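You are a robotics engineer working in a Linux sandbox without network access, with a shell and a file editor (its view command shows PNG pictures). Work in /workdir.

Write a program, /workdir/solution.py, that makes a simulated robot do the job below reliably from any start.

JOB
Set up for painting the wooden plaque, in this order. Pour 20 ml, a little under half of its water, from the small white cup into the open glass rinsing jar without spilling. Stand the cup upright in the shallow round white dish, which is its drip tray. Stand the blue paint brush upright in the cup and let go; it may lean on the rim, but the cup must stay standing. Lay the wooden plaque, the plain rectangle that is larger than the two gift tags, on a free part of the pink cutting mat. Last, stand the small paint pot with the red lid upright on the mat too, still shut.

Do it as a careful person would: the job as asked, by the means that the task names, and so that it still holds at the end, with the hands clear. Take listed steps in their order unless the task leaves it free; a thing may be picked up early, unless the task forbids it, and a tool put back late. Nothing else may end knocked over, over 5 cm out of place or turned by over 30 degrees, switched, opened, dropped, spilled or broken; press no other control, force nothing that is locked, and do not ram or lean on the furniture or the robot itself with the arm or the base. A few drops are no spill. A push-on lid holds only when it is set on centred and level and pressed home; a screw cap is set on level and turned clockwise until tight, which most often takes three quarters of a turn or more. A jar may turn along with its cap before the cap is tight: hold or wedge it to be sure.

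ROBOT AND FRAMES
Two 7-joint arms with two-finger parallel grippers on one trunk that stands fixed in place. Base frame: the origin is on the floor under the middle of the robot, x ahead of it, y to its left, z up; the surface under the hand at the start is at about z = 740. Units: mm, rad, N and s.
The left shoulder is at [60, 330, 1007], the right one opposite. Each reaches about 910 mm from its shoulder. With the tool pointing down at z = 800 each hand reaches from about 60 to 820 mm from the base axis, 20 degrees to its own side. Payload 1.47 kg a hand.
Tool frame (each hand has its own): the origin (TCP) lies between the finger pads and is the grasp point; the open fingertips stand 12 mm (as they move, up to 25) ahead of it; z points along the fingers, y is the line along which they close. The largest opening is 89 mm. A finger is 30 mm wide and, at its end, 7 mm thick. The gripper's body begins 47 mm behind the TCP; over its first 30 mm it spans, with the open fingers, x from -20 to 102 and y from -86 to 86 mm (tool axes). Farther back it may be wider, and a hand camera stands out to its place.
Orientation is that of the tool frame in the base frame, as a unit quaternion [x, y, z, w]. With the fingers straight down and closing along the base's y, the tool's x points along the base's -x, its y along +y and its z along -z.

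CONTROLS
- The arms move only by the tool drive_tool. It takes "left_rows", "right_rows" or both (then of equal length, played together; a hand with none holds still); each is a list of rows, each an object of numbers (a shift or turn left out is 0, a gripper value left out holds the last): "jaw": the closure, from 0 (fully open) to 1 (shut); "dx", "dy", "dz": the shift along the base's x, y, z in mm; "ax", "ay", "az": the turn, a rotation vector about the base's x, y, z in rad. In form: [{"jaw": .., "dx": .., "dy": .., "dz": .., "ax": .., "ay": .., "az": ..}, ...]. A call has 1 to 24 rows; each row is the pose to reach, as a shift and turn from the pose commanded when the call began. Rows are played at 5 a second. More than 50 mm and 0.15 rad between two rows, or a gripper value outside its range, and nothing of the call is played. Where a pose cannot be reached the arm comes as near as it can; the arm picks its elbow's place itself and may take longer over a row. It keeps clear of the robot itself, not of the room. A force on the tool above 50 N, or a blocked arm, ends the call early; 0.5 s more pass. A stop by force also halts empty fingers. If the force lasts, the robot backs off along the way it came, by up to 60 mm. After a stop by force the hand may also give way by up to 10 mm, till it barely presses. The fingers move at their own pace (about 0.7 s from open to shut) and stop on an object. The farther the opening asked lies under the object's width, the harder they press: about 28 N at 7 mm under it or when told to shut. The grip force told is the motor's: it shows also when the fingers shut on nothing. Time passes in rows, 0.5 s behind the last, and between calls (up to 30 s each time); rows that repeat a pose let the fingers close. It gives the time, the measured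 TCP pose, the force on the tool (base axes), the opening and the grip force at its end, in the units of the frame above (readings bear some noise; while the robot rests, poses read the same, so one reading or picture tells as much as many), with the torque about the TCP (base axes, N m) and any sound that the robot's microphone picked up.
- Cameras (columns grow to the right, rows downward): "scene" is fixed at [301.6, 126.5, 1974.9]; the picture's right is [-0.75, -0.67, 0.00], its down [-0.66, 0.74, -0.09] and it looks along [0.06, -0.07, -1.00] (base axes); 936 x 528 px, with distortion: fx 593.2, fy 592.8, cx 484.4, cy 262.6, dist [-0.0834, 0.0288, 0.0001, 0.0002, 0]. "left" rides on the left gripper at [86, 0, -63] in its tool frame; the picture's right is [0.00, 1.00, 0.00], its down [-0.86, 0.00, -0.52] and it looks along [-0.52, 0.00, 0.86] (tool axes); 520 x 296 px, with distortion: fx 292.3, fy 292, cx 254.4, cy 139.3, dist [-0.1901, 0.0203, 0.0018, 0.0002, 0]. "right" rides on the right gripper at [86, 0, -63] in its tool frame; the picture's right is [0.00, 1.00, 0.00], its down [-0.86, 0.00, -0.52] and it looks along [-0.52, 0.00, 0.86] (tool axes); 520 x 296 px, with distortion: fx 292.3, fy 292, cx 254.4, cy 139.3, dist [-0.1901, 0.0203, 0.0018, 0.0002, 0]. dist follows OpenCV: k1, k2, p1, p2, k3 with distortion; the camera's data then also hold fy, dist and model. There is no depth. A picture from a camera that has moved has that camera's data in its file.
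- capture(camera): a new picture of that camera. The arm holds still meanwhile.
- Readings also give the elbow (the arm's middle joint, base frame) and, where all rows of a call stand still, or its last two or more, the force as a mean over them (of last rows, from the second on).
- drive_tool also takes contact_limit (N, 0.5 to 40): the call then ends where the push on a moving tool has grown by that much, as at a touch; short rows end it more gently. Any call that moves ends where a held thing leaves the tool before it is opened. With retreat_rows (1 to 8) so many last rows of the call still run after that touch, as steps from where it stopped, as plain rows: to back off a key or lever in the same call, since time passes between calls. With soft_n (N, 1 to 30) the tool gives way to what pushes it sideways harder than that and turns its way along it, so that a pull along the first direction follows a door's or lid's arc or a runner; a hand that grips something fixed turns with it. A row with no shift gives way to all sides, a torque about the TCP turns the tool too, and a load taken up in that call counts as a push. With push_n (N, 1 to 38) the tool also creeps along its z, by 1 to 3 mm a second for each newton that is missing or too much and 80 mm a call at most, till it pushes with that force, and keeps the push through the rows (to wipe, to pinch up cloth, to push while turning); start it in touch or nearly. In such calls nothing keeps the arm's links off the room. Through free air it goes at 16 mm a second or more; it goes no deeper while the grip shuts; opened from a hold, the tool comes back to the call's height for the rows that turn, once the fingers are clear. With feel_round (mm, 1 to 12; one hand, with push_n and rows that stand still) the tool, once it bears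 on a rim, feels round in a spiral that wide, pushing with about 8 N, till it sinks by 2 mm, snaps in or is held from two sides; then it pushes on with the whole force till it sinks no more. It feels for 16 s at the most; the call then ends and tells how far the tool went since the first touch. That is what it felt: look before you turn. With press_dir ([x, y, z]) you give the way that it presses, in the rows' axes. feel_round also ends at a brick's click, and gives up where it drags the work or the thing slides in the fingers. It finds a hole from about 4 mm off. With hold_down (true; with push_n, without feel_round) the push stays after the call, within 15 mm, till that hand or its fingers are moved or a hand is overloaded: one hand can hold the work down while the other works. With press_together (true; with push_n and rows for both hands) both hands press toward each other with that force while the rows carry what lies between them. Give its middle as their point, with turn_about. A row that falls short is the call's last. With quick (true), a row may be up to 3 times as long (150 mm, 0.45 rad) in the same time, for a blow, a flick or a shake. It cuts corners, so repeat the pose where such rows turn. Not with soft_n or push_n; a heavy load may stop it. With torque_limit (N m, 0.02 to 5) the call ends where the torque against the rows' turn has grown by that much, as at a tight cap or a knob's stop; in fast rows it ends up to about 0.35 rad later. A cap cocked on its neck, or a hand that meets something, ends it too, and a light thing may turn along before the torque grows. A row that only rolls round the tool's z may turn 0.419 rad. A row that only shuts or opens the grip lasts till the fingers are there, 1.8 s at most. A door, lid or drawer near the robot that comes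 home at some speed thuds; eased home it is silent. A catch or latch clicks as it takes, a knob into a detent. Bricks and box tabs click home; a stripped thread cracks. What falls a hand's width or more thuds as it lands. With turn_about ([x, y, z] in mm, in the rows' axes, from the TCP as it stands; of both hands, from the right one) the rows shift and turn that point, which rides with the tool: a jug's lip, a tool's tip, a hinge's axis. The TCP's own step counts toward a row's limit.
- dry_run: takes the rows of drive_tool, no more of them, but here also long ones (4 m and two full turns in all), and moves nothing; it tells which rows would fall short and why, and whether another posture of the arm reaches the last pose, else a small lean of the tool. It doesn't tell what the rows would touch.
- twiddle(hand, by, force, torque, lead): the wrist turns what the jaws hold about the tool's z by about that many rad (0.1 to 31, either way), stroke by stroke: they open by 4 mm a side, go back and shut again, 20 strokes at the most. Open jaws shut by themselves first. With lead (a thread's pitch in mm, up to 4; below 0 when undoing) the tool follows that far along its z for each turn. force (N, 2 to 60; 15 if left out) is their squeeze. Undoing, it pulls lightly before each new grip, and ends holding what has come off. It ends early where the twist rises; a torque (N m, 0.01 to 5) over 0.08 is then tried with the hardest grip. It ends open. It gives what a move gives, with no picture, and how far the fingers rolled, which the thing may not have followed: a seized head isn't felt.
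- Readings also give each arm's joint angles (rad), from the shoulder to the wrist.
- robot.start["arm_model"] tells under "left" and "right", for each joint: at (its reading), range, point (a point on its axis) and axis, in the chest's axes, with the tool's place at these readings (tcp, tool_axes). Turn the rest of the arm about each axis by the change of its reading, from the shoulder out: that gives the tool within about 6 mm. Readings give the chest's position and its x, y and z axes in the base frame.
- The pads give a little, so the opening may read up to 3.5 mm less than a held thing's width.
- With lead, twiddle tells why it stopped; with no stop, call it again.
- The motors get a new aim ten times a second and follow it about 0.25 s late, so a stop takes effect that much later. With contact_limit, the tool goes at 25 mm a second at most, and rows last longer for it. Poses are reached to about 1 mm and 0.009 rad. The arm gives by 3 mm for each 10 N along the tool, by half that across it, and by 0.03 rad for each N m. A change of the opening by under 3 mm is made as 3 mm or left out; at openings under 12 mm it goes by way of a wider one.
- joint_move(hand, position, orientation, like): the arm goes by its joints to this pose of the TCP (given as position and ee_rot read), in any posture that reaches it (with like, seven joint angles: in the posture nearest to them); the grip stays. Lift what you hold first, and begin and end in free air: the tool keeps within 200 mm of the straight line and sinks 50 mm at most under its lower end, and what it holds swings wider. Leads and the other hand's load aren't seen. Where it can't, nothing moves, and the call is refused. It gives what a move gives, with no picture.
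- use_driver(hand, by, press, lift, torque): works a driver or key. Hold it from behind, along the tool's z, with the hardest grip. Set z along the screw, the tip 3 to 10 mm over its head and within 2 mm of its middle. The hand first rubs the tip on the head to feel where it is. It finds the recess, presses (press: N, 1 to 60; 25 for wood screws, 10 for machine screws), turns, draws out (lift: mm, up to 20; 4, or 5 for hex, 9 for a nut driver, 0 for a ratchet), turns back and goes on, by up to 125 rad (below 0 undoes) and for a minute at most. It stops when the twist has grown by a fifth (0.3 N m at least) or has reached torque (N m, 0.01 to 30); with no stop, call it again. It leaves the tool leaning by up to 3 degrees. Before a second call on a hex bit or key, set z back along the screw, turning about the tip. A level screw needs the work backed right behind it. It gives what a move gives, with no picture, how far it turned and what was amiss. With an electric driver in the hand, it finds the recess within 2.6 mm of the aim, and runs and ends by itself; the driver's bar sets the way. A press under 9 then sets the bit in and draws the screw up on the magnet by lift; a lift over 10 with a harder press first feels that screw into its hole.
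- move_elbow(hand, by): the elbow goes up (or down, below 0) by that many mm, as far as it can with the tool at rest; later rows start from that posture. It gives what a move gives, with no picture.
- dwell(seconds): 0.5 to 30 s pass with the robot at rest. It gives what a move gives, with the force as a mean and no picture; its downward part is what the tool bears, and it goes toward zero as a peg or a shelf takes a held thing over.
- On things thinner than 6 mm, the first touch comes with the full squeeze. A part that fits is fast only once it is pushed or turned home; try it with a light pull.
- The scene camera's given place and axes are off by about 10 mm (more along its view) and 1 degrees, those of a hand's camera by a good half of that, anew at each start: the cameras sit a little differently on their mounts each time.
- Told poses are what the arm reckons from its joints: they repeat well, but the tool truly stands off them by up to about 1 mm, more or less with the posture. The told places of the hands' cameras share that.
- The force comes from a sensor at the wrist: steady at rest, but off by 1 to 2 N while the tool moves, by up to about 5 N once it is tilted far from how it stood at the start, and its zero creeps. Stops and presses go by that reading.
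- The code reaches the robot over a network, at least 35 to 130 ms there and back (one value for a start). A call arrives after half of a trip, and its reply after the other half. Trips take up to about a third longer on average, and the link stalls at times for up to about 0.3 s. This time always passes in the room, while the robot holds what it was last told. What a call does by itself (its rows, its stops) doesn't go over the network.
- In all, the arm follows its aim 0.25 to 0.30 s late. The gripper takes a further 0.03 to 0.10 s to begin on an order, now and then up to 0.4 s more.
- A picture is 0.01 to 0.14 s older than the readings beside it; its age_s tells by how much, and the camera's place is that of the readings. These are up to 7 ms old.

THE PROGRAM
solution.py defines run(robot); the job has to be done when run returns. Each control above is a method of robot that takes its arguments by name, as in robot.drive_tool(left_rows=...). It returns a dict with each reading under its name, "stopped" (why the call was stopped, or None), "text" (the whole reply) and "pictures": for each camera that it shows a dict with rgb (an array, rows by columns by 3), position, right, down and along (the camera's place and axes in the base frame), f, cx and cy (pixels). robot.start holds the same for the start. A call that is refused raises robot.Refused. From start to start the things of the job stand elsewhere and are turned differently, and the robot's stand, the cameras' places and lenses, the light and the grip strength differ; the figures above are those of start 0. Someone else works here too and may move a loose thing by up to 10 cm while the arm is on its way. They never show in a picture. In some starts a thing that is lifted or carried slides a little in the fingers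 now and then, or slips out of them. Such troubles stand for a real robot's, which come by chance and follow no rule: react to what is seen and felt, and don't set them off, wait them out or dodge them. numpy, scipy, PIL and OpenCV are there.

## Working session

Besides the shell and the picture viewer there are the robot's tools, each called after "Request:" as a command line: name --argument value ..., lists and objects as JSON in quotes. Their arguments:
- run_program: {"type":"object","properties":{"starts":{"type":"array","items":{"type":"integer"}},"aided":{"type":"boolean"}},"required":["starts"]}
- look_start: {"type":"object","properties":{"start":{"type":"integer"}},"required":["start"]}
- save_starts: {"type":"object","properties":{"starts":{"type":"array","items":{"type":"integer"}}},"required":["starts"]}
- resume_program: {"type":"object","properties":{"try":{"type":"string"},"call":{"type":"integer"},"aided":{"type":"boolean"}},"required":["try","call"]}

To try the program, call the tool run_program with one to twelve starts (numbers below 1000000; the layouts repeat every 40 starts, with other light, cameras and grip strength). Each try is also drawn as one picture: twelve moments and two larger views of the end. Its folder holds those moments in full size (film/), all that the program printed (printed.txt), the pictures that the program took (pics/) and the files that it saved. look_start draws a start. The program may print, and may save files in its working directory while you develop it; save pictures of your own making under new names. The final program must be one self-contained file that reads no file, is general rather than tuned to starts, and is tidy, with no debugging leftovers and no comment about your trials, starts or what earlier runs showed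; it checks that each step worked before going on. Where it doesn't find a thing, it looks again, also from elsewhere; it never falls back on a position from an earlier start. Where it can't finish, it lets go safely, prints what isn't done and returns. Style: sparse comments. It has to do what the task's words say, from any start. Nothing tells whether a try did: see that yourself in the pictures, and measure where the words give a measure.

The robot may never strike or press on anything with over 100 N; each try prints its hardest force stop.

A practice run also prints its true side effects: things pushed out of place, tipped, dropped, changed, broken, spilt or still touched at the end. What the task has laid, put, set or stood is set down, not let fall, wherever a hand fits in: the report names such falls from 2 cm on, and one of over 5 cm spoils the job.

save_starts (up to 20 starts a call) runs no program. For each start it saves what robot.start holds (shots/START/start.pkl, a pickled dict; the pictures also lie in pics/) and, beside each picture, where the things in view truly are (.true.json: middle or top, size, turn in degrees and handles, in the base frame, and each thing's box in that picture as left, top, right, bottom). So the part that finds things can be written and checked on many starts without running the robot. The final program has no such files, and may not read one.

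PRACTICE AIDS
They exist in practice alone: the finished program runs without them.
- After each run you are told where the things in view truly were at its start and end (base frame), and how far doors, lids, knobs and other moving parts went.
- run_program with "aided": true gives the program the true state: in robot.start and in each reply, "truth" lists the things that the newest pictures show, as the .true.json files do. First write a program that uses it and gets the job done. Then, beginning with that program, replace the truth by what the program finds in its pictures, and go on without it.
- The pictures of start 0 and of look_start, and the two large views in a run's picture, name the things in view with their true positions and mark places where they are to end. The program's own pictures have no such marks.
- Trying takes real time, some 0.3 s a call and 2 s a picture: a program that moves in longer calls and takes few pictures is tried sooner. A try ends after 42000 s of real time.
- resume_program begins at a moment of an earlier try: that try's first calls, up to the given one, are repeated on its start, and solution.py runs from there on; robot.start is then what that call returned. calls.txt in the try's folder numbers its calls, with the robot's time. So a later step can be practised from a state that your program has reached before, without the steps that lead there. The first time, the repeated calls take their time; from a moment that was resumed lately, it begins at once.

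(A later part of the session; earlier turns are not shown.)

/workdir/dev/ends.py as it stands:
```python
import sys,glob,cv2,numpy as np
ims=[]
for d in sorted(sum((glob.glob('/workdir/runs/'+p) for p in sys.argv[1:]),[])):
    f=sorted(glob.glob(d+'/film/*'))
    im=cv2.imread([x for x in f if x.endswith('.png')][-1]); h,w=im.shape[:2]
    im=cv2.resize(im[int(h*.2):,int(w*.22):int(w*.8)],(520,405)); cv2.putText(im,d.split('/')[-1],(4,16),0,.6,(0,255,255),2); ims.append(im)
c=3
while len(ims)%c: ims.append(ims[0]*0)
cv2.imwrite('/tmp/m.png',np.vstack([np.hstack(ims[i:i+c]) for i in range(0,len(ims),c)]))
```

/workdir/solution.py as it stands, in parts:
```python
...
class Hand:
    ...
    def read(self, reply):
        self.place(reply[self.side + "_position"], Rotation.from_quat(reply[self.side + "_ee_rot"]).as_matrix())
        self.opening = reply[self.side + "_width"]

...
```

Request:
run_program --starts '[25,65,105,29]' --aided true

```text
start 25: the program ran to its end; ended at 286 s after 218 calls; force stops 0; side effects: none; picture: runs/038_start25/film.png
truly, at the start (base frame, mm): cup of clean water middle [403.0, -409.0, 770.0], turned 106.0 degrees; rinsing jar middle [420.0, -51.0, 782.0], turned -46.0 degrees; bead dish middle [507.0, -199.0, 752.0], turned -24.0 degrees; paint brush middle [478.0, 182.0, 745.0], turned 69.0 degrees; water cup top [403.0, -409.0, 744.0], turned 106.0 degrees; wooden plaque middle [412.0, 356.0, 743.0], turned 79.0 degrees; pink cutting mat top [850.0, 300.0, 742.0], turned -90.0 degrees; paint pot middle [610.0, 0.0, 760.0], turned -90.0 degrees; paint pot lid middle [610.0, 0.0, 776.0], turned -90.0 degrees
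truly, at the end (base frame, mm): cup of clean water middle [506.0, -199.0, 778.0], turned 105.0 degrees; rinsing jar middle [420.0, -51.0, 782.0], turned -46.0 degrees; bead dish middle [507.0, -199.0, 752.0], turned -24.0 degrees; paint brush middle [507.0, -224.0, 836.0], turned 87.0 degrees; water cup top [506.0, -199.0, 752.0], turned 105.0 degrees; wooden plaque middle [771.0, 140.0, 745.0], turned -180.0 degrees; pink cutting mat top [850.0, 300.0, 742.0], turned -90.0 degrees; paint pot middle [733.0, 380.0, 762.0], turned -104.0 degrees
truly, parts that move: punch drawer slides from 0 (shut) to 92 (open) mm: 0 at the start, 0 to 0 on the way, 0 at the end
Done; about 20.8 ml poured.

start 65: the program ran to its end; ended at 295 s after 218 calls; force stops 0; side effects: none; picture: runs/038_start65/film.png
truly, at the start (base frame, mm): cup of clean water middle [403.0, -409.0, 770.0], turned 106.0 degrees; rinsing jar middle [420.0, -51.0, 782.0], turned -46.0 degrees; bead dish middle [507.0, -199.0, 752.0], turned -24.0 degrees; paint brush middle [478.0, 182.0, 745.0], turned 69.0 degrees; water cup top [403.0, -409.0, 744.0], turned 106.0 degrees; wooden plaque middle [412.0, 356.0, 743.0], turned 79.0 degrees; pink cutting mat top [850.0, 300.0, 742.0], turned -90.0 degrees; paint pot middle [610.0, 0.0, 760.0], turned -90.0 degrees; paint pot lid middle [610.0, 0.0, 776.0], turned -90.0 degrees; wooden gift tag middle [715.0, -200.0, 741.0], turned -96.0 degrees; wooden gift tag middle [710.0, -295.0, 741.0], turned -85.0 degrees
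truly, at the end (base frame, mm): cup of clean water middle [507.0, -198.0, 778.0], turned 90.0 degrees; rinsing jar middle [420.0, -51.0, 782.0], turned -46.0 degrees; bead dish middle [507.0, -199.0, 752.0], turned -24.0 degrees; paint brush middle [507.0, -224.0, 835.0], turned 90.0 degrees; water cup top [507.0, -198.0, 752.0], turned 90.0 degrees; wooden plaque middle [767.0, 139.0, 745.0], turned 179.0 degrees; pink cutting mat top [850.0, 300.0, 742.0], turned -90.0 degrees; paint pot middle [734.0, 404.0, 762.0], turned -104.0 degrees
truly, parts that move: punch drawer slides from 0 (shut) to 92 (open) mm: 0 at the start, 0 to 0 on the way, 0 at the end
Done; about 20.0 ml poured.

start 105: the program ran to its end; ended at 286 s after 216 calls; force stops 0; side effects: none; picture: runs/038_start105/film.png
truly, at the start (base frame, mm): cup of clean water middle [403.0, -409.0, 770.0], turned 106.0 degrees; rinsing jar middle [420.0, -51.0, 782.0], turned -46.0 degrees; bead dish middle [507.0, -199.0, 752.0], turned -24.0 degrees; paint brush middle [478.0, 182.0, 745.0], turned 69.0 degrees; water cup top [403.0, -409.0, 744.0], turned 106.0 degrees; wooden plaque middle [412.0, 356.0, 743.0], turned 79.0 degrees; pink cutting mat top [850.0, 300.0, 742.0], turned -90.0 degrees; paint pot middle [610.0, 0.0, 760.0], turned -90.0 degrees
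truly, at the end (base frame, mm): cup of clean water middle [506.0, -199.0, 778.0], turned 91.0 degrees; rinsing jar middle [420.0, -51.0, 782.0], turned -46.0 degrees; bead dish middle [507.0, -199.0, 752.0], turned -24.0 degrees; paint brush middle [507.0, -224.0, 835.0], turned 91.0 degrees; water cup top [506.0, -199.0, 752.0], turned 91.0 degrees; wooden plaque middle [767.0, 140.0, 745.0], turned -179.0 degrees; pink cutting mat top [850.0, 300.0, 742.0], turned -90.0 degrees
truly, parts that move: corner rounder button slides from 0 (shut) to 8 (open) mm: -0 at the start, -0 to -0 on the way, -0 at the end
Done; about 20.7 ml poured.

start 29: the program ran to its end; ended at 385 s after 282 calls; force stops 0; side effects: none; picture: runs/038_start29/film.png
truly, at the start (base frame, mm): cup of clean water middle [418.0, -69.0, 770.0], turned 112.0 degrees; rinsing jar middle [418.0, -161.0, 782.0], turned -72.0 degrees; bead dish middle [397.0, -375.0, 752.0], turned -54.0 degrees; paint brush middle [237.0, 115.0, 745.0], turned -78.0 degrees; water cup top [418.0, -69.0, 744.0], turned 112.0 degrees; wooden plaque middle [282.0, 279.0, 743.0], turned 152.0 degrees; pink cutting mat top [650.0, 300.0, 742.0], turned -90.0 degrees; paint pot middle [410.0, 0.0, 760.0], turned -90.0 degrees; paint pot lid middle [410.0, 0.0, 776.0], turned -90.0 degrees; wooden gift tag middle [515.0, -200.0, 741.0], turned -96.0 degrees; glue stick cap middle [655.0, -65.0, 816.0], turned -90.0 degrees; paper folding stick middle [535.0, -75.0, 743.0], turned -4.0 degrees; wooden gift tag middle [510.0, -295.0, 741.0], turned -85.0 degrees; glue stick middle [655.0, -65.0, 778.0], turned -90.0 degrees; paper strip middle [550.0, 36.0, 740.0], its own corners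 [[452.0, 72.0, 740.0], [645.0, -10.0, 740.0], [649.0, -1.0, 740.0], [456.0, 81.0, 740.0]], 100% lying open; eraser middle [650.0, -140.0, 745.0], turned -22.0 degrees
truly, at the end (base frame, mm): cup of clean water middle [397.0, -375.0, 778.0], turned 107.0 degrees; rinsing jar middle [418.0, -161.0, 782.0], turned -72.0 degrees; bead dish middle [397.0, -375.0, 752.0], turned -54.0 degrees; paint brush middle [389.0, -351.0, 835.0], turned -73.0 degrees; water cup top [397.0, -375.0, 752.0], turned 107.0 degrees; wooden plaque middle [590.0, 131.0, 745.0], turned -180.0 degrees; pink cutting mat top [650.0, 300.0, 742.0], turned -90.0 degrees; paint pot middle [534.0, 407.0, 762.0], turned -107.0 degrees; paint pot lid middle [534.0, 407.0, 778.0], turned -107.0 degrees; perforated card middle [545.0, 735.0, 742.0], its own corners [[467.0, 832.0, 740.0], [474.0, 632.0, 740.0], [624.0, 638.0, 740.0], [617.0, 837.0, 740.0]], 100% lying open
truly, parts that move: punch drawer slides from 0 (shut) to 92 (open) mm: 0 at the start, 0 to 0 on the way, 0 at the end; circle punch ram slides from 0 (shut) to 4 (open) mm: -0 at the start, -0 to -0 on the way, -0 at the end
Setback: the fingertips did not find the table beside the plaque
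Setback: the plaque slipped out of the fingers
Done; about 22.2 ml poured.
```

```bash
cd /workdir/runs; for s in 25 65 105; do echo "== $s"; grep -h "calibrate\|spots_on_mat\|< take\|< on_mat\|dry no" 038_start$s/log.txt | sed 's/spots_on_mat.*\] \([0-9]*\)\]$/spots lean \1/' | cut -c1-140; done; echo; cut -c1-190 038_start29/log.txt | awk '/> put_on_mat/{f=1} f' | grep -v "note(\|dry no\|approach" | awk '/> take/{f=1} f' | sed -n 1,75p | cut -c1-150 | sed 's/ j \[[^]]*\]//'; python ../dev/ends.py '038*'
```

```text
== 25
  22.4  calibrate = [ 0.2 -4.6 -4.8 -0.   0.   0. ]
  60.2  calibrate = [-1.7 -1.3  0.6 -0.  -0.  -0. ]
  96.3  < take = [ 405.2 -409.3  800. ]
 151.6  < take = [478.6 181.8 744.5]
 181.8  spots lean 20
 199.4  < take = [412.5 356.3 746. ]
 213.9  < on_mat = True
 226.3  spots lean 0
 240.4  < take = [611.   -0.6 782. ]
 255.2  < on_mat = True
 276.0  < on_mat = True
 279.7  < on_mat = True
== 65
  24.0  calibrate = [-1.4 -2.6 -0.6  0.   0.  -0. ]
  64.2  calibrate = [ 2.3 -3.  -0.7  0.  -0.  -0. ]
  99.7  < take = [ 403.6 -408.6  800. ]
 155.5  < take = [478.2 180.8 744.5]
 188.8  spots lean 20
 206.1  < take = [411.8 356.  746. ]
 220.8  < on_mat = True
 233.0  spots lean 0
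 246.9  < take = [609.9   0.2 782. ]
 261.9  < on_mat = True
 285.4  < on_mat = True
 288.4  < on_mat = True
== 105
  22.3  calibrate = [-0.9  1.5  2.2 -0.   0.   0. ]
  62.1  calibrate = [-1.2 -2.8  4.4 -0.   0.   0. ]
  98.0  < take = [ 403.8 -408.2  800. ]
 153.8  < take = [478.8 181.8 744.5]
 184.1  spots lean 20
 201.4  < take = [412.1 357.1 746. ]
 215.9  < on_mat = True
 226.7  spots lean 0
 240.7  < take = [610.8  -0.6 782. ]
 255.3  < on_mat = True
 275.9  < on_mat = True
 279.4  < on_mat = True

 206.6  > take( L plaque S([281.2 278.8 746. ] a152 s1.00){least_lean:0})
 211.7    drive L 15  [281.7 279.3 845.6] w 88.8 l-0.11 
 211.7   pic 43 left
 213.2   drive L 1  [281.6 279.3 845.5] w 81.9 l0.00 
 214.0   drive L 1  [282.3 278.1 845.3] w 81.9 l0.00 
 218.0   drive L 9 4 [282.2 278.5 762.6] w 81.9 l-0.03 
 219.2   drive L 6 3 [282.3 278.4 760.6] w 81.9 l-0.06 F [0.1, -0.1, 1.1] stopped in row 3 (left hand): the for
 219.2  !! take( L plaque S([281.2 278.8 746. ] a152 s1.00){least_lean:0}) Snag('the fingertips did not find the table beside the plaque')
 219.2 !! put_on_mat( L plaque) Snag('the fingertips did not find the table beside the plaque')
 219.2 > recover( L)
 220.3  dwell R 0  [ 290.2 -580.  1056.9] w 88.8 l0.09 
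 221.4  drive L 1  [282.3 278.5 760.6] w 88.8 l-0.03 
 223.0  drive L 5  [281.9 278.1 845.3] w 88.8 l0.08 
 224.6   drive L 4  [ 282.9  278.7 1014.3] w 88.8 l0.20 
 227.4  joint L 0  [ 290.1  580.  1056.9] w 88.8 l0.07 
 227.4 > recover( R)
 228.5  dwell R 0  [ 290.2 -580.1 1056.9] w 88.8 l0.09 
 228.5 > put_on_mat( L plaque)
 230.6  joint L 0  [ 400.2  269.3 1046.7] w 88.8 l-0.05 
 232.5    drive L 5  [ 521.9  149.4 1014. ] w 88.8 l15.10 
 232.5   pic 44 left wooden plaque@[355. 306. 743.] tilt0 yaw153.0
 235.2    drive L 9  [ 557.8  148.2 1015. ] w 88.8 l15.09 
 235.2   pic 45 left
 235.2  spots_on_mat( L plaque) = [[8..[69.01 [554. 116. 742.] 0.00]] 0]
 235.2  > locate( L plaque)
 239.8    drive L 17  [294.2 286.1 881.9] w 88.8 l20.14 
 239.8   pic 46 left
 243.1    drive L 5  [362.3 319.9 882.9] w 88.8 l20.11 
 243.1   pic 47 left
 243.1  < locate = S([354.2 306.3 746. ] a153 s1.00)
 243.1  > take( L plaque S([354.2 306.3 746. ] a153 s1.00){least_lean:0})
 248.8    drive L 15  [354.9 305.9 845.1] w 88.8 l-0.08 
 248.8   pic 48 left
 250.3   drive L 1  [354.5 305.9 845. ] w 81.9 l0.00 
 251.1   drive L 1  [354.5 305.9 845. ] w 81.9 l0.00 
 255.1   drive L 9 4 [354.7 305.6 762.7] w 81.9 l-0.11 
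 257.0   drive L 6 3 [355.  306.  754.7] w 81.9 l0.00 F [0.0, 0.2, 0.4] stopped in row 6 (left hand): the force
 257.9   drive L 1  [354.3 306.1 760.5] w 81.9 l0.00 
 259.2   drive L 1  [354.4 306.1 760.5] w 65.1 l0.00 
 259.2  < take = [354.7 305.9 746. ]
 260.5  drive L 3  [354.7 305.8 802.7] w 65.1 l0.03 
 261.9   drive L 9  [442.2 236.3 803.4] w 56.1 l-0.14 F [0.1, -0.1, -0.3] stopped in row 4 (left hand): the hel
 261.9 !! put_on_mat( L plaque) Slipped('the plaque slipped out of the fingers')
 261.9 > recover( L)
 263.1  dwell R 0  [ 290.3 -580.  1056.9] w 88.8 l0.09 
 264.1  drive L 1  [442.7 236.1 803.3] w 68.0 l-0.02 
 265.4  drive L 3  [442.3 236.1 845.4] w 68.0 l-0.02 
 266.4  drive L 1  [442.5 236.  845.6] w 88.8 l-0.02 
 268.1   drive L 4  [ 441.5  236.3 1014.1] w 88.8 l0.10 
 271.1  joint L 0  [ 289.6  580.6 1057.2] w 88.8 l0.19 
 271.1 > recover( R)
 272.3  dwell R 0  [ 290.2 -580.  1056.9] w 88.8 l0.09 
 272.3 > put_on_mat( L plaque)
 274.4  joint L 0  [ 399.9  269.8 1047.1] w 88.8 l0.02 
 276.6    drive L 6  [ 540.3  144.6 1013.4] w 88.8 l14.79 
 276.6   pic 49 left wooden plaque@[402. 254. 743.] tilt0 yaw158.0
 279.4    drive L 9  [ 509.1  162.7 1013.7] w 88.8 l15.34 
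 279.4   pic 50 left
 279.4  spots_on_mat( L plaque) = [[8..[69.01 [554. 116. 742.] 0.00]] 0]
 279.4  > locate( L plaque)
 282.1    drive L 8  [449.8 249.4 882.1] w 88.8 l20.16 
 282.1   pic 51 left
 282.1  < locate = S([402.  254.3 746. ] a158 s1.00)
 282.1  > take( L plaque S([402.  254.3 746. ] a158 s1.00){least_lean:0})
 288.2    drive L 16  [402.5 254.8 845.4] w 88.8 l-0.27 
 288.2   pic 52 left
 289.7   drive L 1  [402.5 254.8 845.5] w 81.9 l-0.27 
 290.6   drive L 1  [402.7 253.5 845.3] w 81.9 l0.27 
 294.6   drive L 9 4 [402.1 253.7 762.7] w 81.9 l-0.04 
 296.3   drive L 6 3 [402.7 253.4 754.9] w 81.9 l-0.20 F [0.0, 0.0, 0.0] stopped in row 5 (left hand): the forc
 297.1   drive L 1  [402.4 253.7 760.6] w 81.9 l-0.29 
 298.2   drive L 1  [402.4 253.6 760.5] w 65.1 l-0.27 
 298.2  < take = [402.3 253.6 746. ]
 299.5  drive L 3  [402.  253.4 803.3] w 65.1 l-0.29 
 301.9   drive L 8  [590.1 132.3 803.6] w 65.1 l-0.23 
```

View /tmp/m.png

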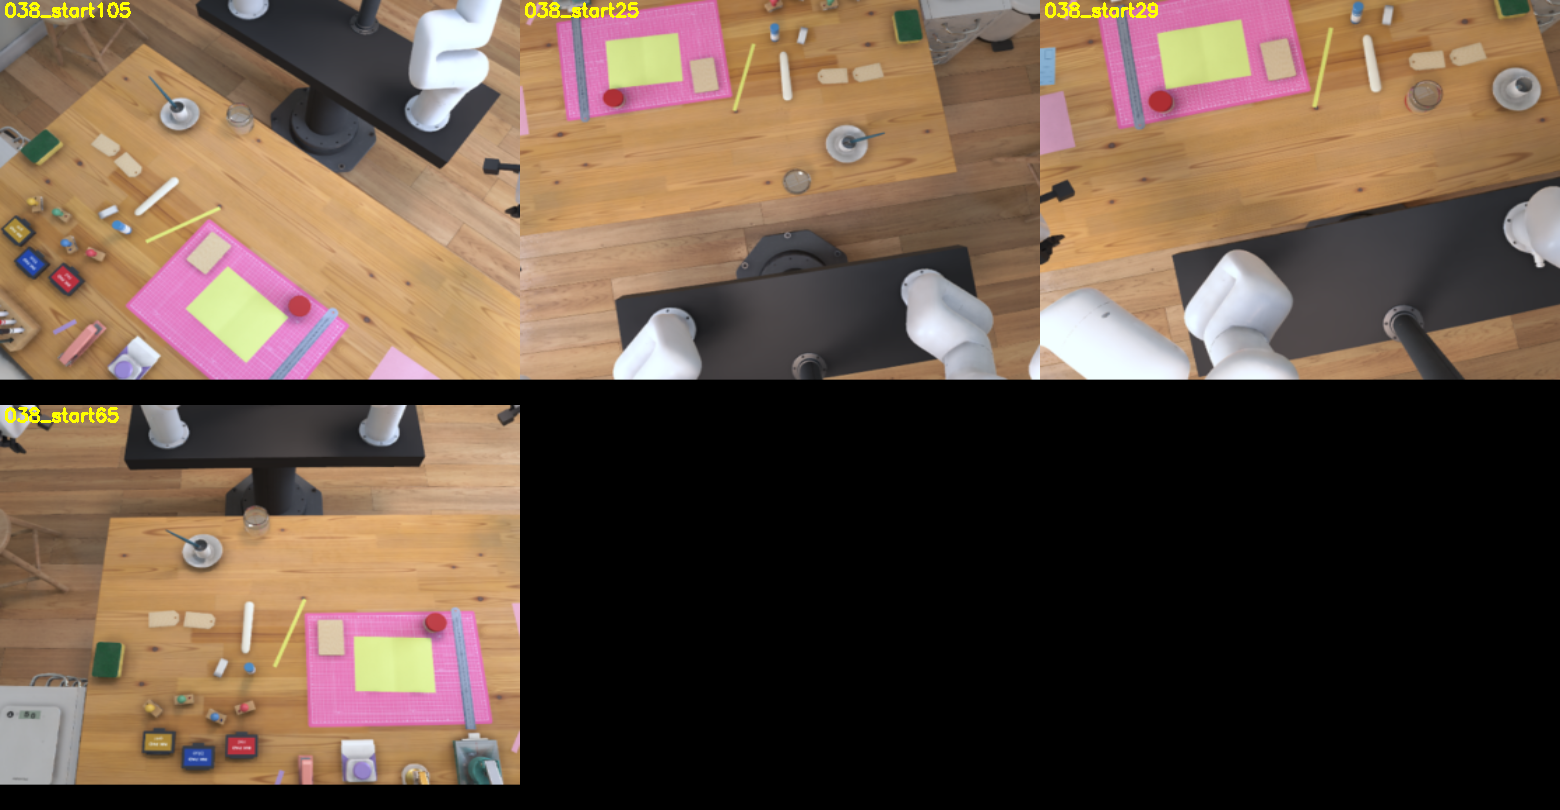

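```bash
cd /workdir/dev && ./build.sh && awk 'length>120' ../solution.py; wc -l ../solution.py; python -c "import ast;ast.parse(open('/workdir/solution.py').read())"; cat build.sh
```

```text
1382 ../solution.py
#!/bin/bash
cd /workdir/dev; cat p1_vision.py p2_measure.py p3_motion.py p4_task.py "$@" | (if [ $# -gt 0 ]; then sed "s,  #DEV$,,;s,#DEV ,,"; else grep -v "#DEV"; fi) > ../solution.py; python -c "import ast;ast.parse(open('../solution.py').read())"; python -m pyflakes ../solution.py 2>/dev/null | head
```

```bash
cd /workdir && sed -n 1,520p solution.py
```

```text
"""Set up for painting: pour, stand the cup in the dish, brush in the cup, plaque and pot on the mat."""
from collections import namedtuple
from itertools import islice, product

import cv2
import numpy as np
from scipy import ndimage, optimize
from scipy.spatial.transform import Rotation

rad = np.radians
UP = np.array([0.0, 0.0, 1.0])

# Sizes in mm.
TABLE = 740.0
WORK_AREA = (110.0, 900.0, -680.0, 720.0)
Round = namedtuple("Round", "radius height")
ROUND = {"cup": Round(20.0, 60.0), "jar": Round(36.0, 85.0), "dish": Round(55.0, 24.0), "pot": Round(26.5, 42.0)}
CUP_BORE, CUP_DEPTH, JAR_MOUTH, JAR_NECK, DISH_FLOOR, MAT_TOP = 18.5, 56.5, 30.6, 33.0, 8.0, 2.0
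PLAQUE = (100.0, 65.0, 6.0)
BRUSH_LENGTH, BRUSH_AXIS, BRISTLES, BRUSH_HEAD = 184.0, 4.5, 21.5, 48.0

NAMES = ("cup", "jar", "dish", "brush", "plaque", "pot")
Sighting = namedtuple("Sighting", "at angle score")
SURE = {"cup": 0.7, "jar": 0.6, "dish": 0.65, "brush": 0.7, "plaque": 0.72, "pot": 0.7}

# Survey views: table point (y toward the hand's own side), distance, yaw and lean in degrees.
SURVEY = ((340, 370, 400, 20, 31), (340, 60, 400, 0, 31), (430, 140, 340, 90, 31), (400, 200, 330, 165, 5),
          (400, 300, 330, 50, 0), (640, 230, 380, 20, 5))
CLOSE, FAR = 230.0, 370.0
CARRY, CRUISE, FREE_AIR = 42.0, 870.0, 1010.0

FULL_OPENING, WRIST, REACH = 89.0, 270.0, 695.0
WIDTH = {"cup": 40.0, "brush": 9.0, "plaque": 65.0, "pot": 53.0}
OPENING = {"cup": 75.0, "brush": 34.0, "plaque": 82.0, "pot": 80.0}
HOVER = {"cup": 80.0, "brush": 70.0, "plaque": 90.0, "pot": 80.0}
CUP_LEAN, BRUSH_SLANT, REACHING_LEANS = rad(40), rad(18), (0, 20, 30)

CUP_LEVER, POUR_SWIVEL, CARRY_SWIVEL = 44.0, rad(3.5), rad(12)
DRY_TILT, POUR_AIM, DRIP_AIM = rad(30), 3.0, 10.0
POUR_ROWS = (0, 9, 13, 19)  # Tilting begins, holding begins, righting begins, righting ends.
AMOUNT, SHORTFALL, TOP_UP, ML_PER_MM = 20.0, 1.8, 0.4, 1.1
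HELD_BACK, IN_TIME = 4.0, 0.89


def wrapped(angle):
    return (angle + np.pi) % (2 * np.pi) - np.pi


def heading(angle):
    angle = np.asarray(angle, float)
    return np.stack([np.cos(angle), np.sin(angle), 0 * angle], -1)


def circle(count):
    return heading(np.arange(count) * 2 * np.pi / count)


def box(xs, ys, zs):
    return np.array([[x, y, z] for x in xs for y in ys for z in zs], float)


def tip_ahead(opening):
    """How far the fingertips stand ahead of the TCP."""
    return np.sqrt(55.0 ** 2 - (opening / 2 - 8.9) ** 2) - 30.0


def mean_of_known(values, axis=0):
    known = np.isfinite(values)
    count = known.sum(axis)
    return np.where(count > 0, np.where(known, values, 0).sum(axis) / np.maximum(count, 1), np.nan)


# ---------------------------------------------------------------- pictures

class View:
    """A picture with its camera model and colour features; hidden pixels read as NaN."""

    def __init__(self, picture, mount=np.zeros(6)):
        self.rgb = picture["rgb"].astype(np.float32)
        self.told = (np.array(picture["position"], float),
                     np.array([picture["right"], picture["down"], picture["along"]], float).T)
        self.f = np.array([picture["f"], picture.get("fy", picture["f"])])
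        self.c = np.array([picture["cx"], picture["cy"]])
        self.dist = np.array(picture.get("dist", np.zeros(5)), float)
        self.size = np.array(self.rgb.shape[1::-1])
        self.correct(mount)
        corners = np.array([[0, 0], [1, 0], [0, 1], [1, 1]]) * self.size
        self.widest = (self.unbend(corners) ** 2).sum(1).max()
        r, g, b = np.log(self.rgb + 12).transpose(2, 0, 1)
        wood = b[(b - r < -0.4) & (b < g)]
        self.maps = {"light": np.log(self.rgb.sum(2) + 36), "white": b - np.median(wood if wood.size else b),
                     "pale": b - r, "red": r - g, "pink": b - g, "grain": np.log(self.rgb[..., 1:].sum(2) + 24)}

    def correct(self, mount):
        p, R = self.told
        self.p, self.R = p + R @ mount[:3], R @ Rotation.from_rotvec(mount[3:]).as_matrix()

    def bend(self, n):
        x, y = n[..., 0], n[..., 1]
        k1, k2, p1, p2, k3 = self.dist
        r = x * x + y * y
        g = 1 + r * (k1 + r * (k2 + r * k3))
        return np.stack([x * g + 2 * p1 * x * y + p2 * (r + 2 * x * x),
                         y * g + p1 * (r + 2 * y * y) + 2 * p2 * x * y], -1)

    def unbend(self, pixels):
        want = (pixels - self.c) / self.f
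        n = want.copy()
        for _ in range(25):
            n = np.clip(n + want - self.bend(n), -1.5, 1.5)
        return n

    def flatten(self, points):
        q = (points - self.p) @ self.R
        return q[..., :2] / np.maximum(q[..., 2:], 1e-3)

    def project(self, points):
        n = self.flatten(points)
        inside = (n * n).sum(-1, keepdims=True) <= self.widest
        return np.where(inside, self.bend(np.clip(n, -2, 2)) * self.f + self.c, -99.0)

    def sample(self, points, name):
        pixels = self.project(points).astype(np.float32)
        rows = pixels.reshape(-1, pixels.shape[-2], 2)
        return cv2.remap(self.maps[name], rows, None, cv2.INTER_LINEAR, borderValue=np.nan).reshape(points.shape[:-1])

    def hide(self, points):
        """Blank out the convex hull of the points."""
        hull = cv2.convexHull(np.clip(self.flatten(points), -1.3, 1.3).astype(np.float32))[:, 0]
        outline = np.concatenate([np.linspace(a, b, 8) for a, b in zip(hull, np.roll(hull, -1, 0))])
        mask = np.zeros(self.rgb.shape[:2], np.uint8)
        cv2.fillPoly(mask, [np.round(self.bend(outline) * self.f + self.c).astype(np.int32)], 1)
        for plane in self.maps.values():
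            plane[mask > 0] = np.nan

    def hide_fingers(self, p, R, opening, margin=1.5):
        tip, inner = tip_ahead(opening) + margin, opening / 2 - margin
        for side in (-1, 1):
            for half, thick, zs in ((16, 7, (tip, -45)), (16, 16, (tip - 20, -45)), (16, 36, (tip - 45, -45))):
                ys = side * np.array([inner, inner + thick + 2 * margin])
                self.hide(p + box((-half - margin, half + margin), ys, zs) @ R.T)

    def grain_size(self, point):
        """Millimetres that one pixel covers at the point."""
        return np.linalg.norm(point - self.p) / self.f[0]


def plane_grid(area, z, step):
    x, y = np.meshgrid(np.arange(area[0], area[1], step), np.arange(area[2], area[3], step), indexing="ij")
    return np.stack([x, y, np.full_like(x, z)], -1)


class Plan:
    """The part of a level plane that a view sees, as a top view."""

    def __init__(self, view, z, finest=1.0):
        coarse = plane_grid(WORK_AREA, z, 10.0)
        steep = view.p[2] - z > 0.45 * np.linalg.norm(coarse - view.p, axis=-1)
        seen = coarse[np.isfinite(view.sample(coarse, "light")) & steep]
        self.empty = len(seen) < 12
        if not self.empty:
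            low, high = seen.min(0) - 10, seen.max(0) + 10
            self.step = max(finest, 0.9 * (view.p[2] - z) / view.f[0])
            self.view = view
            self.points = plane_grid((low[0], high[0], low[1], high[1]), z, self.step)

    def __getitem__(self, name):
        return self.view.sample(self.points, name)

    def shifted(self, plane, offset):
        """For each cell, the value that lies the offset away from it."""
        move = np.array([[1, 0, offset[1] / self.step], [0, 1, offset[0] / self.step]])
        return cv2.warpAffine(plane, move, plane.shape[::-1], flags=cv2.INTER_LINEAR | cv2.WARP_INVERSE_MAP,
                              borderValue=np.nan)

    def peaks(self, score, least, count=3):
        score = np.nan_to_num(score, nan=-9.0)
        tops = np.argwhere((score == ndimage.maximum_filter(score, int(30 / self.step))) & (score > least))
        return sorted(map(tuple, tops), key=lambda cell: -score[cell])[:count]


# ---------------------------------------------------------------- camera mount

def table_texture(view, points):
    plane = view.sample(points, "grain")
    known = np.isfinite(plane) & (plane > np.log(90))
    plane, weight = np.where(known, plane, 0), known.astype(np.float32)
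    fine, broad = (cv2.GaussianBlur(plane, (0, 0), s) / (cv2.GaussianBlur(weight, (0, 0), s) + 1e-6) for s in (0.8, 5))
    return np.where(known, np.clip(fine - broad, -0.12, 0.12), 0).astype(np.float32), known


def match_patches(views, reach, half=18, step=1.25):
    """Pairs of table points that show the same patch in two views, weighted by direction."""
    points = plane_grid(WORK_AREA, TABLE, step)
    textures = [table_texture(view, points) for view in views]
    wide, found = half + reach, []
    for a, (first, known_a) in enumerate(textures):
        for b, (second, known_b) in enumerate(textures[:a]):
            both = cv2.erode((known_a & known_b).astype(np.uint8), np.ones((2 * half + 9,) * 2), borderValue=0)
            for i, j in np.argwhere(both[wide:-wide:16, wide:-wide:16]) * 16 + wide:
                fit = cv2.matchTemplate(second[i - wide:i + wide + 1, j - wide:j + wide + 1],
                                        first[i - half:i + half + 1, j - half:j + half + 1], cv2.TM_CCOEFF_NORMED)
                k, l = np.unravel_index(fit.argmax(), fit.shape)
                if fit[k, l] < 0.7 or min(k, l) == 0 or max(k, l) == 2 * reach:
                    continue
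                n = fit[k - 1:k + 2, l - 1:l + 2].astype(float)
                mixed = (n[2, 2] + n[0, 0] - n[0, 2] - n[2, 0]) / 4
                curve = -np.array([[n[2, 1] + n[0, 1] - 2 * n[1, 1], mixed], [mixed, n[1, 2] + n[1, 0] - 2 * n[1, 1]]])
                sharp, axes = np.linalg.eigh(curve)
                if sharp[0] > 1e-3:
                    fine = np.linalg.solve(curve, [(n[2, 1] - n[0, 1]) / 2, (n[1, 2] - n[1, 0]) / 2]).clip(-1, 1)
                    shift = np.r_[fine + [k - reach, l - reach], 0] * step
                    weight = (axes * np.sqrt(np.minimum(sharp / 0.15, 1))).T
                    found.append((a, b, points[i, j], points[i, j] + shift, weight))
    return found


def calibrate(views):
    """The mount correction that makes one camera's views agree on the table, or None."""
    mount = np.zeros(6)

    def cameras(index):
        return np.array([v.p for v in views])[index], np.array([v.R for v in views])[index]

    def on_table(index, rays):
        p, R = cameras(index)
        d = np.einsum("nij,nj->ni", R, rays)
        return (p + d * ((TABLE - p[:, 2]) / d[:, 2])[:, None])[:, :2]

    def misfit(guess):
        for view in views:
            view.correct(guess)
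        gaps = np.einsum("nij,nj->ni", weights, on_table(a, rays_a) - on_table(b, rays_b))
        return np.r_[gaps.ravel(), guess[:3] / 10, guess[3:] / 0.02]

    for reach in (22, 4):
        found = match_patches(views, reach)
        if len(found) < 60:
            return None
        a, b, points_a, points_b, weights = map(np.array, zip(*found))
        rays_a, rays_b = (np.einsum("ni,nij->nj", points - cameras(index)[0], cameras(index)[1])
                          for index, points in ((a, points_a), (b, points_b)))
        for scale in (3.0, 0.7):
            mount = optimize.least_squares(misfit, mount, loss="cauchy", f_scale=scale,
                                           x_scale=[1, 1, 1, 0.003, 0.003, 0.003]).x
        spread = np.median(np.abs(misfit(mount)))
    return mount if spread < 0.7 else None


# ---------------------------------------------------------------- finding things

def ring_cues(name, blur):
    """What holds all round a rim: (feature, radius that reads higher, radius that reads lower, by how much)."""
    r = ROUND[name].radius
    return {"cup": [("white", r - 0.7, r - 2.2 - 1.5 * blur, 0.2), ("white", r - 0.7, None, 0.1),
                    ("pale", 10.0, None, -0.3)],
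            "jar": [("light", JAR_MOUTH + side * (1.5 + 1.8 * blur), JAR_MOUTH, 0.2) for side in (-1, 1)],
            "dish": [("white", r - 2 - blur, r + 2 + blur, 0.3), ("pale", r - 15, None, -0.3)],
            "pot": [("red", r - 2 - blur, None, 0.7), ("red", r - 2 - blur, r + 12, 0.25)]}[name]


def edge_offsets(profiles, offsets, width, ridge=False):
    """Where each profile falls most steeply, or has its darkest line, and how strongly."""
    step = offsets[1] - offsets[0]
    slope = ndimage.gaussian_filter1d(profiles, width / step, axis=-1, order=1, mode="nearest", truncate=2.5)
    slope *= width / step
    response = np.nan_to_num(np.gradient(slope, axis=-1) * width / step if ridge else -slope, nan=-9.0)
    best = np.clip(response.argmax(-1), 1, len(offsets) - 2)
    before, top, after = (np.take_along_axis(response, best[..., None] + k, -1)[..., 0] for k in (-1, 0, 1))
    good = (top >= before) & (top >= after) & (np.minimum(before, after) > -1)
    fine = np.clip((after - before) / np.maximum(2 * (2 * top - before - after), 1e-9), -1, 1)
    return offsets[best] + fine * step, np.where(good, top, 0.0)


def fit_rim(view, name, centre):
    """Refine the centre of a level rim; gives it with the share of the rim that fits."""
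    feature, radius, sign = {"cup": ("white", CUP_BORE, -1), "jar": ("light", JAR_MOUTH, 1),
                             "dish": ("white", ROUND["dish"].radius, 1), "pot": ("red", ROUND["pot"].radius, 1)}[name]
    blur, spokes = view.grain_size(centre), circle(90)
    away = (centre - view.p) / (view.p[2] - centre[2])
    if name == "pot":
        spokes = spokes[spokes @ away > -0.04]
    for reach in (3 + 2 * blur, 1 + 2 * blur):
        offsets = np.linspace(-reach, reach, 41)
        profiles = sign * view.sample(centre + spokes[:, None] * (radius + offsets)[:, None], feature)
        found, strength = edge_offsets(profiles, offsets, max(0.8 * blur, 0.5), name == "jar")
        good = strength > 0.025
        if good.sum() < 15:
            return centre, 0.0
        fit = optimize.least_squares(lambda d: np.r_[spokes[good, :2] @ d[:2] + d[2] - found[good], d[2]],
                                     np.zeros(3), loss="cauchy", f_scale=0.5 * blur)
        centre = centre + np.r_[fit.x[:2], 0]
    return centre, (np.abs(fit.fun[:-1]) < 0.4 + 0.6 * blur).sum() / len(spokes)


def find_round(view, name, base):
    """Sightings of an upright round thing, by the middle of its top."""
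    plan = Plan(view, base + ROUND[name].height)
    if plan.empty:
        return []
    cues = [(plan[feature], *rest) for feature, *rest in ring_cues(name, plan.step)]
    votes = []
    for spoke in circle(28):
        each = [(plan.shifted(plane, spoke * high) - plan.shifted(plane, spoke * low)) / size if low else
                (plan.shifted(plane, spoke * high) - size) / 0.1 for plane, high, low, size in cues]
        votes.append(np.clip(np.min(each, 0), -0.3, 1))
    votes = np.array(votes)
    score = np.nansum(votes, 0) / np.maximum(np.isfinite(votes).sum(0), 22)
    sightings = []
    for cell in plan.peaks(score, 0.3):
        centre, share = fit_rim(view, name, plan.points[cell])
        if share > 0.3 and np.linalg.norm(centre - plan.points[cell]) < 8:
            sightings.append(Sighting(centre, 0.0, (score[cell] + share) / 2))
    return sightings


def off_wood(view, points):
    """How far the colour is toward the pink of the mat or the green of the card on it."""
    return np.clip(2 * view.sample(points, "pink"), 0, 0.4) + np.clip(-4 * view.sample(points, "red"), 0, 0.3)


def plaque_outline(angle, count):
    """Points along the plaque's four sides, from its middle, with their outward normals."""
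    along, across = heading(angle), heading(angle + np.pi / 2)
    spread = np.linspace(-0.42, 0.42, count)[:, None]
    sides = [(s * n, s * n * depth / 2 + spread * length * t)
             for n, t, depth, length in ((along, across, PLAQUE[0], PLAQUE[1]), (across, along, PLAQUE[1], PLAQUE[0]))
             for s in (-1, 1)]
    return np.array([points for _, points in sides]), np.array([np.tile(n, (count, 1)) for n, _ in sides])


def fit_plaque(view, centre, angle):
    blur = view.grain_size(centre)
    for reach in (9.0, 4.0, 1.5 + 2 * blur):
        points, normals = plaque_outline(angle, 16)
        offsets = np.linspace(-reach, reach, 41)
        lines = centre + points[:, :, None] + normals[:, :, None] * offsets[:, None]
        found, strength = edge_offsets(view.sample(lines, "white") - 2 * off_wood(view, lines), offsets, max(blur, 0.7))
        good = strength > 0.02
        if good.sum() < 16:
            return Sighting(centre, angle, 0.0)
        terms = np.concatenate([normals[..., :2], np.cross(points, normals)[..., 2:] / 50], -1)
        step = optimize.least_squares(lambda d: np.r_[terms[good] @ d - found[good], 0.05 * d], np.zeros(3),
                                      loss="cauchy", f_scale=1.0).x
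        centre, angle = centre + np.r_[step[:2], 0], angle + step[2] / 50
    shares = (good & (np.abs(terms @ step - found) < 1.5 + blur)).mean(1)
    return Sighting(centre, angle, (shares.mean() + shares.min()) / 2)


def find_plaque(view, base):
    """Sightings of the plaque lying flat, by the middle of its top and the heading of its long side."""
    plan = Plan(view, base + PLAQUE[2], 2.0)
    if plan.empty:
        return []
    grain, pale, red = (cv2.GaussianBlur(plan[name], (3, 3), 0.7) for name in ("grain", "pale", "red"))
    plane = grain - cv2.GaussianBlur(off_wood(view, plan.points), (3, 3), 0.7)
    wooden = np.where(np.isfinite(pale), (pale > -0.8) & (pale < -0.1) & (red > -0.05) & (red < 0.3), 0.6)
    inside = cv2.blur(wooden.astype(np.float32), (int(50 / plan.step) | 1,) * 2)
    angles, scores = rad(np.arange(0, 180, 6)), []
    for angle in angles:
        points, normals = plaque_outline(angle, 4)
        sides = []
        for side, normal in zip(points, normals[:, 0]):
            edge = np.clip((plan.shifted(plane, -4 * normal) - plan.shifted(plane, 4 * normal)) / 0.12, -1, 1)
            edge = np.nan_to_num(edge, nan=0.2)
            sides.append(np.mean([np.nan_to_num(plan.shifted(edge, point)) for point in side], 0))
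        scores.append((np.mean(sides, 0) + np.min(sides, 0)) / 2)
    scores = np.array(scores)
    score = scores.max(0) * inside
    fits = [(fit_plaque(view, plan.points[cell], angles[scores[:, cell[0], cell[1]].argmax()]), score[cell])
            for cell in plan.peaks(score, 0.3)]
    return [fit._replace(score=(fit.score + coarse) / 2) for fit, coarse in fits if fit.score > 0.3]


def find_brush(view):
    """Sightings of the lying brush, by its middle and the heading of its bristles."""
    plan = Plan(view, TABLE + BRUSH_AXIS)
    if plan.empty:
        return []
    red = plan["red"]
    known = np.isfinite(red)
    teal = np.where(known, -red, -1).astype(np.float32)
    span = cv2.getStructuringElement(cv2.MORPH_ELLIPSE, (int(18 / plan.step) | 1,) * 2)
    thin = teal - cv2.morphologyEx(teal, cv2.MORPH_OPEN, span)
    mask = known & (thin > 0.12) & (teal > 0.02) & (plan["pale"] > -0.1)
    labels, _ = ndimage.label(mask, np.ones((3, 3)))
    sightings = []
    for label in np.argsort(-np.bincount(labels.ravel())[1:])[:4] + 1:
        points = plan.points[labels == label]
        if len(points) * plan.step ** 2 > 150:
            centre = points.mean(0)
            axis = np.linalg.svd(points - centre, full_matrices=False)[2][0]
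            if np.ptp(points @ axis) > 50:
                sightings.append(fit_brush(view, centre, np.arctan2(axis[1], axis[0])))
    return [s for s in sightings if s.score > 0.3]


def fit_brush(view, centre, angle):
    blur = view.grain_size(centre)
    run, across = np.arange(-170.0, 170.0, 0.5), np.linspace(-9, 9, 37)
    for _ in range(2):
        axis, side = heading(angle), heading(angle + np.pi / 2)
        teal = -view.sample(centre + run[::4, None, None] * axis + across[:, None] * side, "red")
        weight = np.clip(np.nan_to_num(teal, nan=0) - np.nan_to_num(teal, nan=9).max(1, keepdims=True) * 0.3, 0, None)
        good = np.isfinite(teal).all(1) & (np.nan_to_num(teal).max(1) > 0.04) & (np.abs(run[::4]) < 90)
        if good.sum() < 15:
            return Sighting(centre, angle, 0.0)
        middles = (weight[good] * across).sum(1) / weight[good].sum(1)
        line = optimize.least_squares(lambda d: d[0] + d[1] * run[::4][good] / 50 - middles, np.zeros(2),
                                      loss="cauchy", f_scale=0.5).x
        centre, angle = centre + line[0] * side, angle + line[1] / 50
    best = Sighting(centre, angle, 0.0)
    for turn in (angle, angle + np.pi):
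        ferrule, score = brush_marks(view, centre, heading(turn), run)
        if score > best.score:
            best = Sighting(centre + (ferrule[1] + BRISTLES - BRUSH_LENGTH / 2) * heading(turn), turn, score)
    return best


def brush_marks(view, origin, axis, run):
    """Where along a line the brush's ferrule begins and ends, and how much the line looks like the brush."""
    line, blur = origin + run[:, None] * axis, view.grain_size(origin)
    red, pale, white = (view.sample(line, name) for name in ("red", "pale", "white"))
    teal = np.clip(-(red + 0.05) / 0.1, -1, 1)
    metal = np.clip(np.minimum((pale + 0.35) / 0.15, (red + 0.15) / 0.1), -1, 1)
    brown = np.clip(np.minimum(red - 0.12, -white - 0.15) / 0.1, -1, 1)

    def over(values, start, end):
        sums = np.r_[0, np.cumsum(np.nan_to_num(values))]
        first, last = (np.clip(np.arange(len(run)) + int(2 * d), 0, len(run)) for d in (start, end))
        return (sums[last] - sums[first]) / (2 * (end - start))

    joint, tail = BRISTLES - BRUSH_HEAD, BRISTLES - BRUSH_LENGTH
    score = (2 * over(teal, tail + 20, joint) + 2 * over(metal, joint + 1, -1) + 2 * over(brown, 1, 15)
             - over(np.clip(teal, 0, 1), tail - 20, tail - 3)) / 6
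    ends = run[score.argmax()] + np.array([joint, 0.0])
    for k, profile in enumerate((-red, white)):
        near = np.abs(run - ends[k]) < 8
        if near.sum() > 16:
            edge, strength = edge_offsets(profile[near], run[near], max(blur, 0.8))
            ends[k] = edge if strength > 0.04 else ends[k]
    return ends, score.max()


def find(view, name, base=TABLE):
    """Sightings of a thing that rests at the given height, the best first."""
    if name == "brush":
        sightings = find_brush(view)
    else:
        sightings = find_plaque(view, base) if name == "plaque" else find_round(view, name, base)
    return sorted(sightings, key=lambda s: -s.score)


# ---------------------------------------------------------------- measuring

def water_depth(view, rim, axis, spokes):
    """How far below the rim the cup's wall turns cool in colour, where the water begins; None if unclear."""
    depths = np.arange(5.0, CUP_DEPTH - 3, 0.25)
    wall = rim + spokes[:, None] * CUP_BORE - depths[:, None] * axis
    sight = view.p - wall
    opening = wall + sight * (depths / (sight @ axis))[..., None]
    pale = np.where(np.linalg.norm(opening - rim, axis=-1) < CUP_BORE - 1, view.sample(wall, "pale"), np.nan)
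    warmth = np.r_[0, -np.cumsum(np.nan_to_num(mean_of_known(np.diff(pale))))]
    depth, strength = edge_offsets(warmth, depths, 0.8)
    return float(depth) if strength > 0.012 else None


def fit_held_rim(view, frame, rim):
    """The middle of the held cup's rim, searched for round a guess, and the share of the rim that fits."""
    guesses = rim + box(np.arange(-9, 9.1, 1), np.arange(-3, 3.1, 1), np.arange(-30, 9, 1.5)) @ frame.T
    spokes, axis = circle(48) @ frame.T, frame[:, 2]
    bright, dim = (view.sample(guesses[:, None] + spokes * r, "white") for r in (CUP_BORE + 0.8, CUP_BORE - 1.2))
    rim = guesses[np.nansum(np.clip(np.minimum(bright - dim, bright) / 0.3, -1, 1), 1).argmax()]
    for reach in (2.5, 1.5):
        spokes, offsets = circle(120) @ frame.T, np.linspace(-reach, reach, 41)
        found, strength = edge_offsets(-view.sample(rim + spokes[:, None] * (CUP_BORE + offsets)[:, None], "white"),
                                       offsets, 0.35)
        good = strength > 0.02
        if good.sum() < 30:
            return rim, 0.0
        rays = rim + spokes[good] * (CUP_BORE + found[good])[:, None] - view.p

        def misfit(middle):
            hits = view.p + rays * ((middle - view.p) @ axis / (rays @ axis))[:, None]
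            return np.linalg.norm(hits - middle, axis=1) - CUP_BORE

        fit = optimize.least_squares(misfit, rim, loss="cauchy", f_scale=0.1)
        rim = fit.x
    return rim, (np.abs(fit.fun) < 0.3).sum() / len(spokes)


def tilt_to_pour(amount, depth):
    """The tilt that pours an amount from a depth below the rim. Some is held back, and a share runs too late."""
    x = np.linspace(-1, 1, 201)
    tilts = rad(np.arange(10, 85, 0.25))
    water = np.clip(CUP_DEPTH - np.tan(tilts)[:, None] * (x + 1) * CUP_BORE, 0, None)
    depths = CUP_DEPTH - np.average(water, 1, np.sqrt(1 - x * x))
    return np.interp(depth + amount / ML_PER_MM / IN_TIME + HELD_BACK, depths, tilts)


def standing_brush(views, rim):
    """The axis of a brush that leans in the cup, as points from its foot up, and how well two views show it."""
    run = np.linspace(0, BRUSH_LENGTH, 24)[:, None]
    lines = np.array([rim - CUP_DEPTH * UP - way * foot + run * (way * np.sin(tilt) + UP * np.cos(tilt))
                      for way in circle(120) for foot in (12, 17) for tilt in rad(np.arange(20, 36, 1.5))])
    scores = [mean_of_known(np.clip(-view.sample(lines[:, 9:21], "red") / 0.15, -1, 1), 1) for view in views]
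    score = np.sort(np.nan_to_num(scores, nan=-1), 0)[-2]
    return lines[score.argmax()], score.max()


def bare_mat(view, points):
    red, pink = view.sample(points, "red"), view.sample(points, "pink")
    return (red > 0.33) & (pink > 0.15) & (pink > 0.35 * red)


def free_spots(views, outline, angles):
    """Places on the bare mat for an outline, as (middle, angle, margin all round)."""
    step = 2.0
    points = plane_grid(WORK_AREA, TABLE + MAT_TOP, step)
    bare = ndimage.binary_closing(np.any([bare_mat(view, points) for view in views], 0), iterations=2)
```

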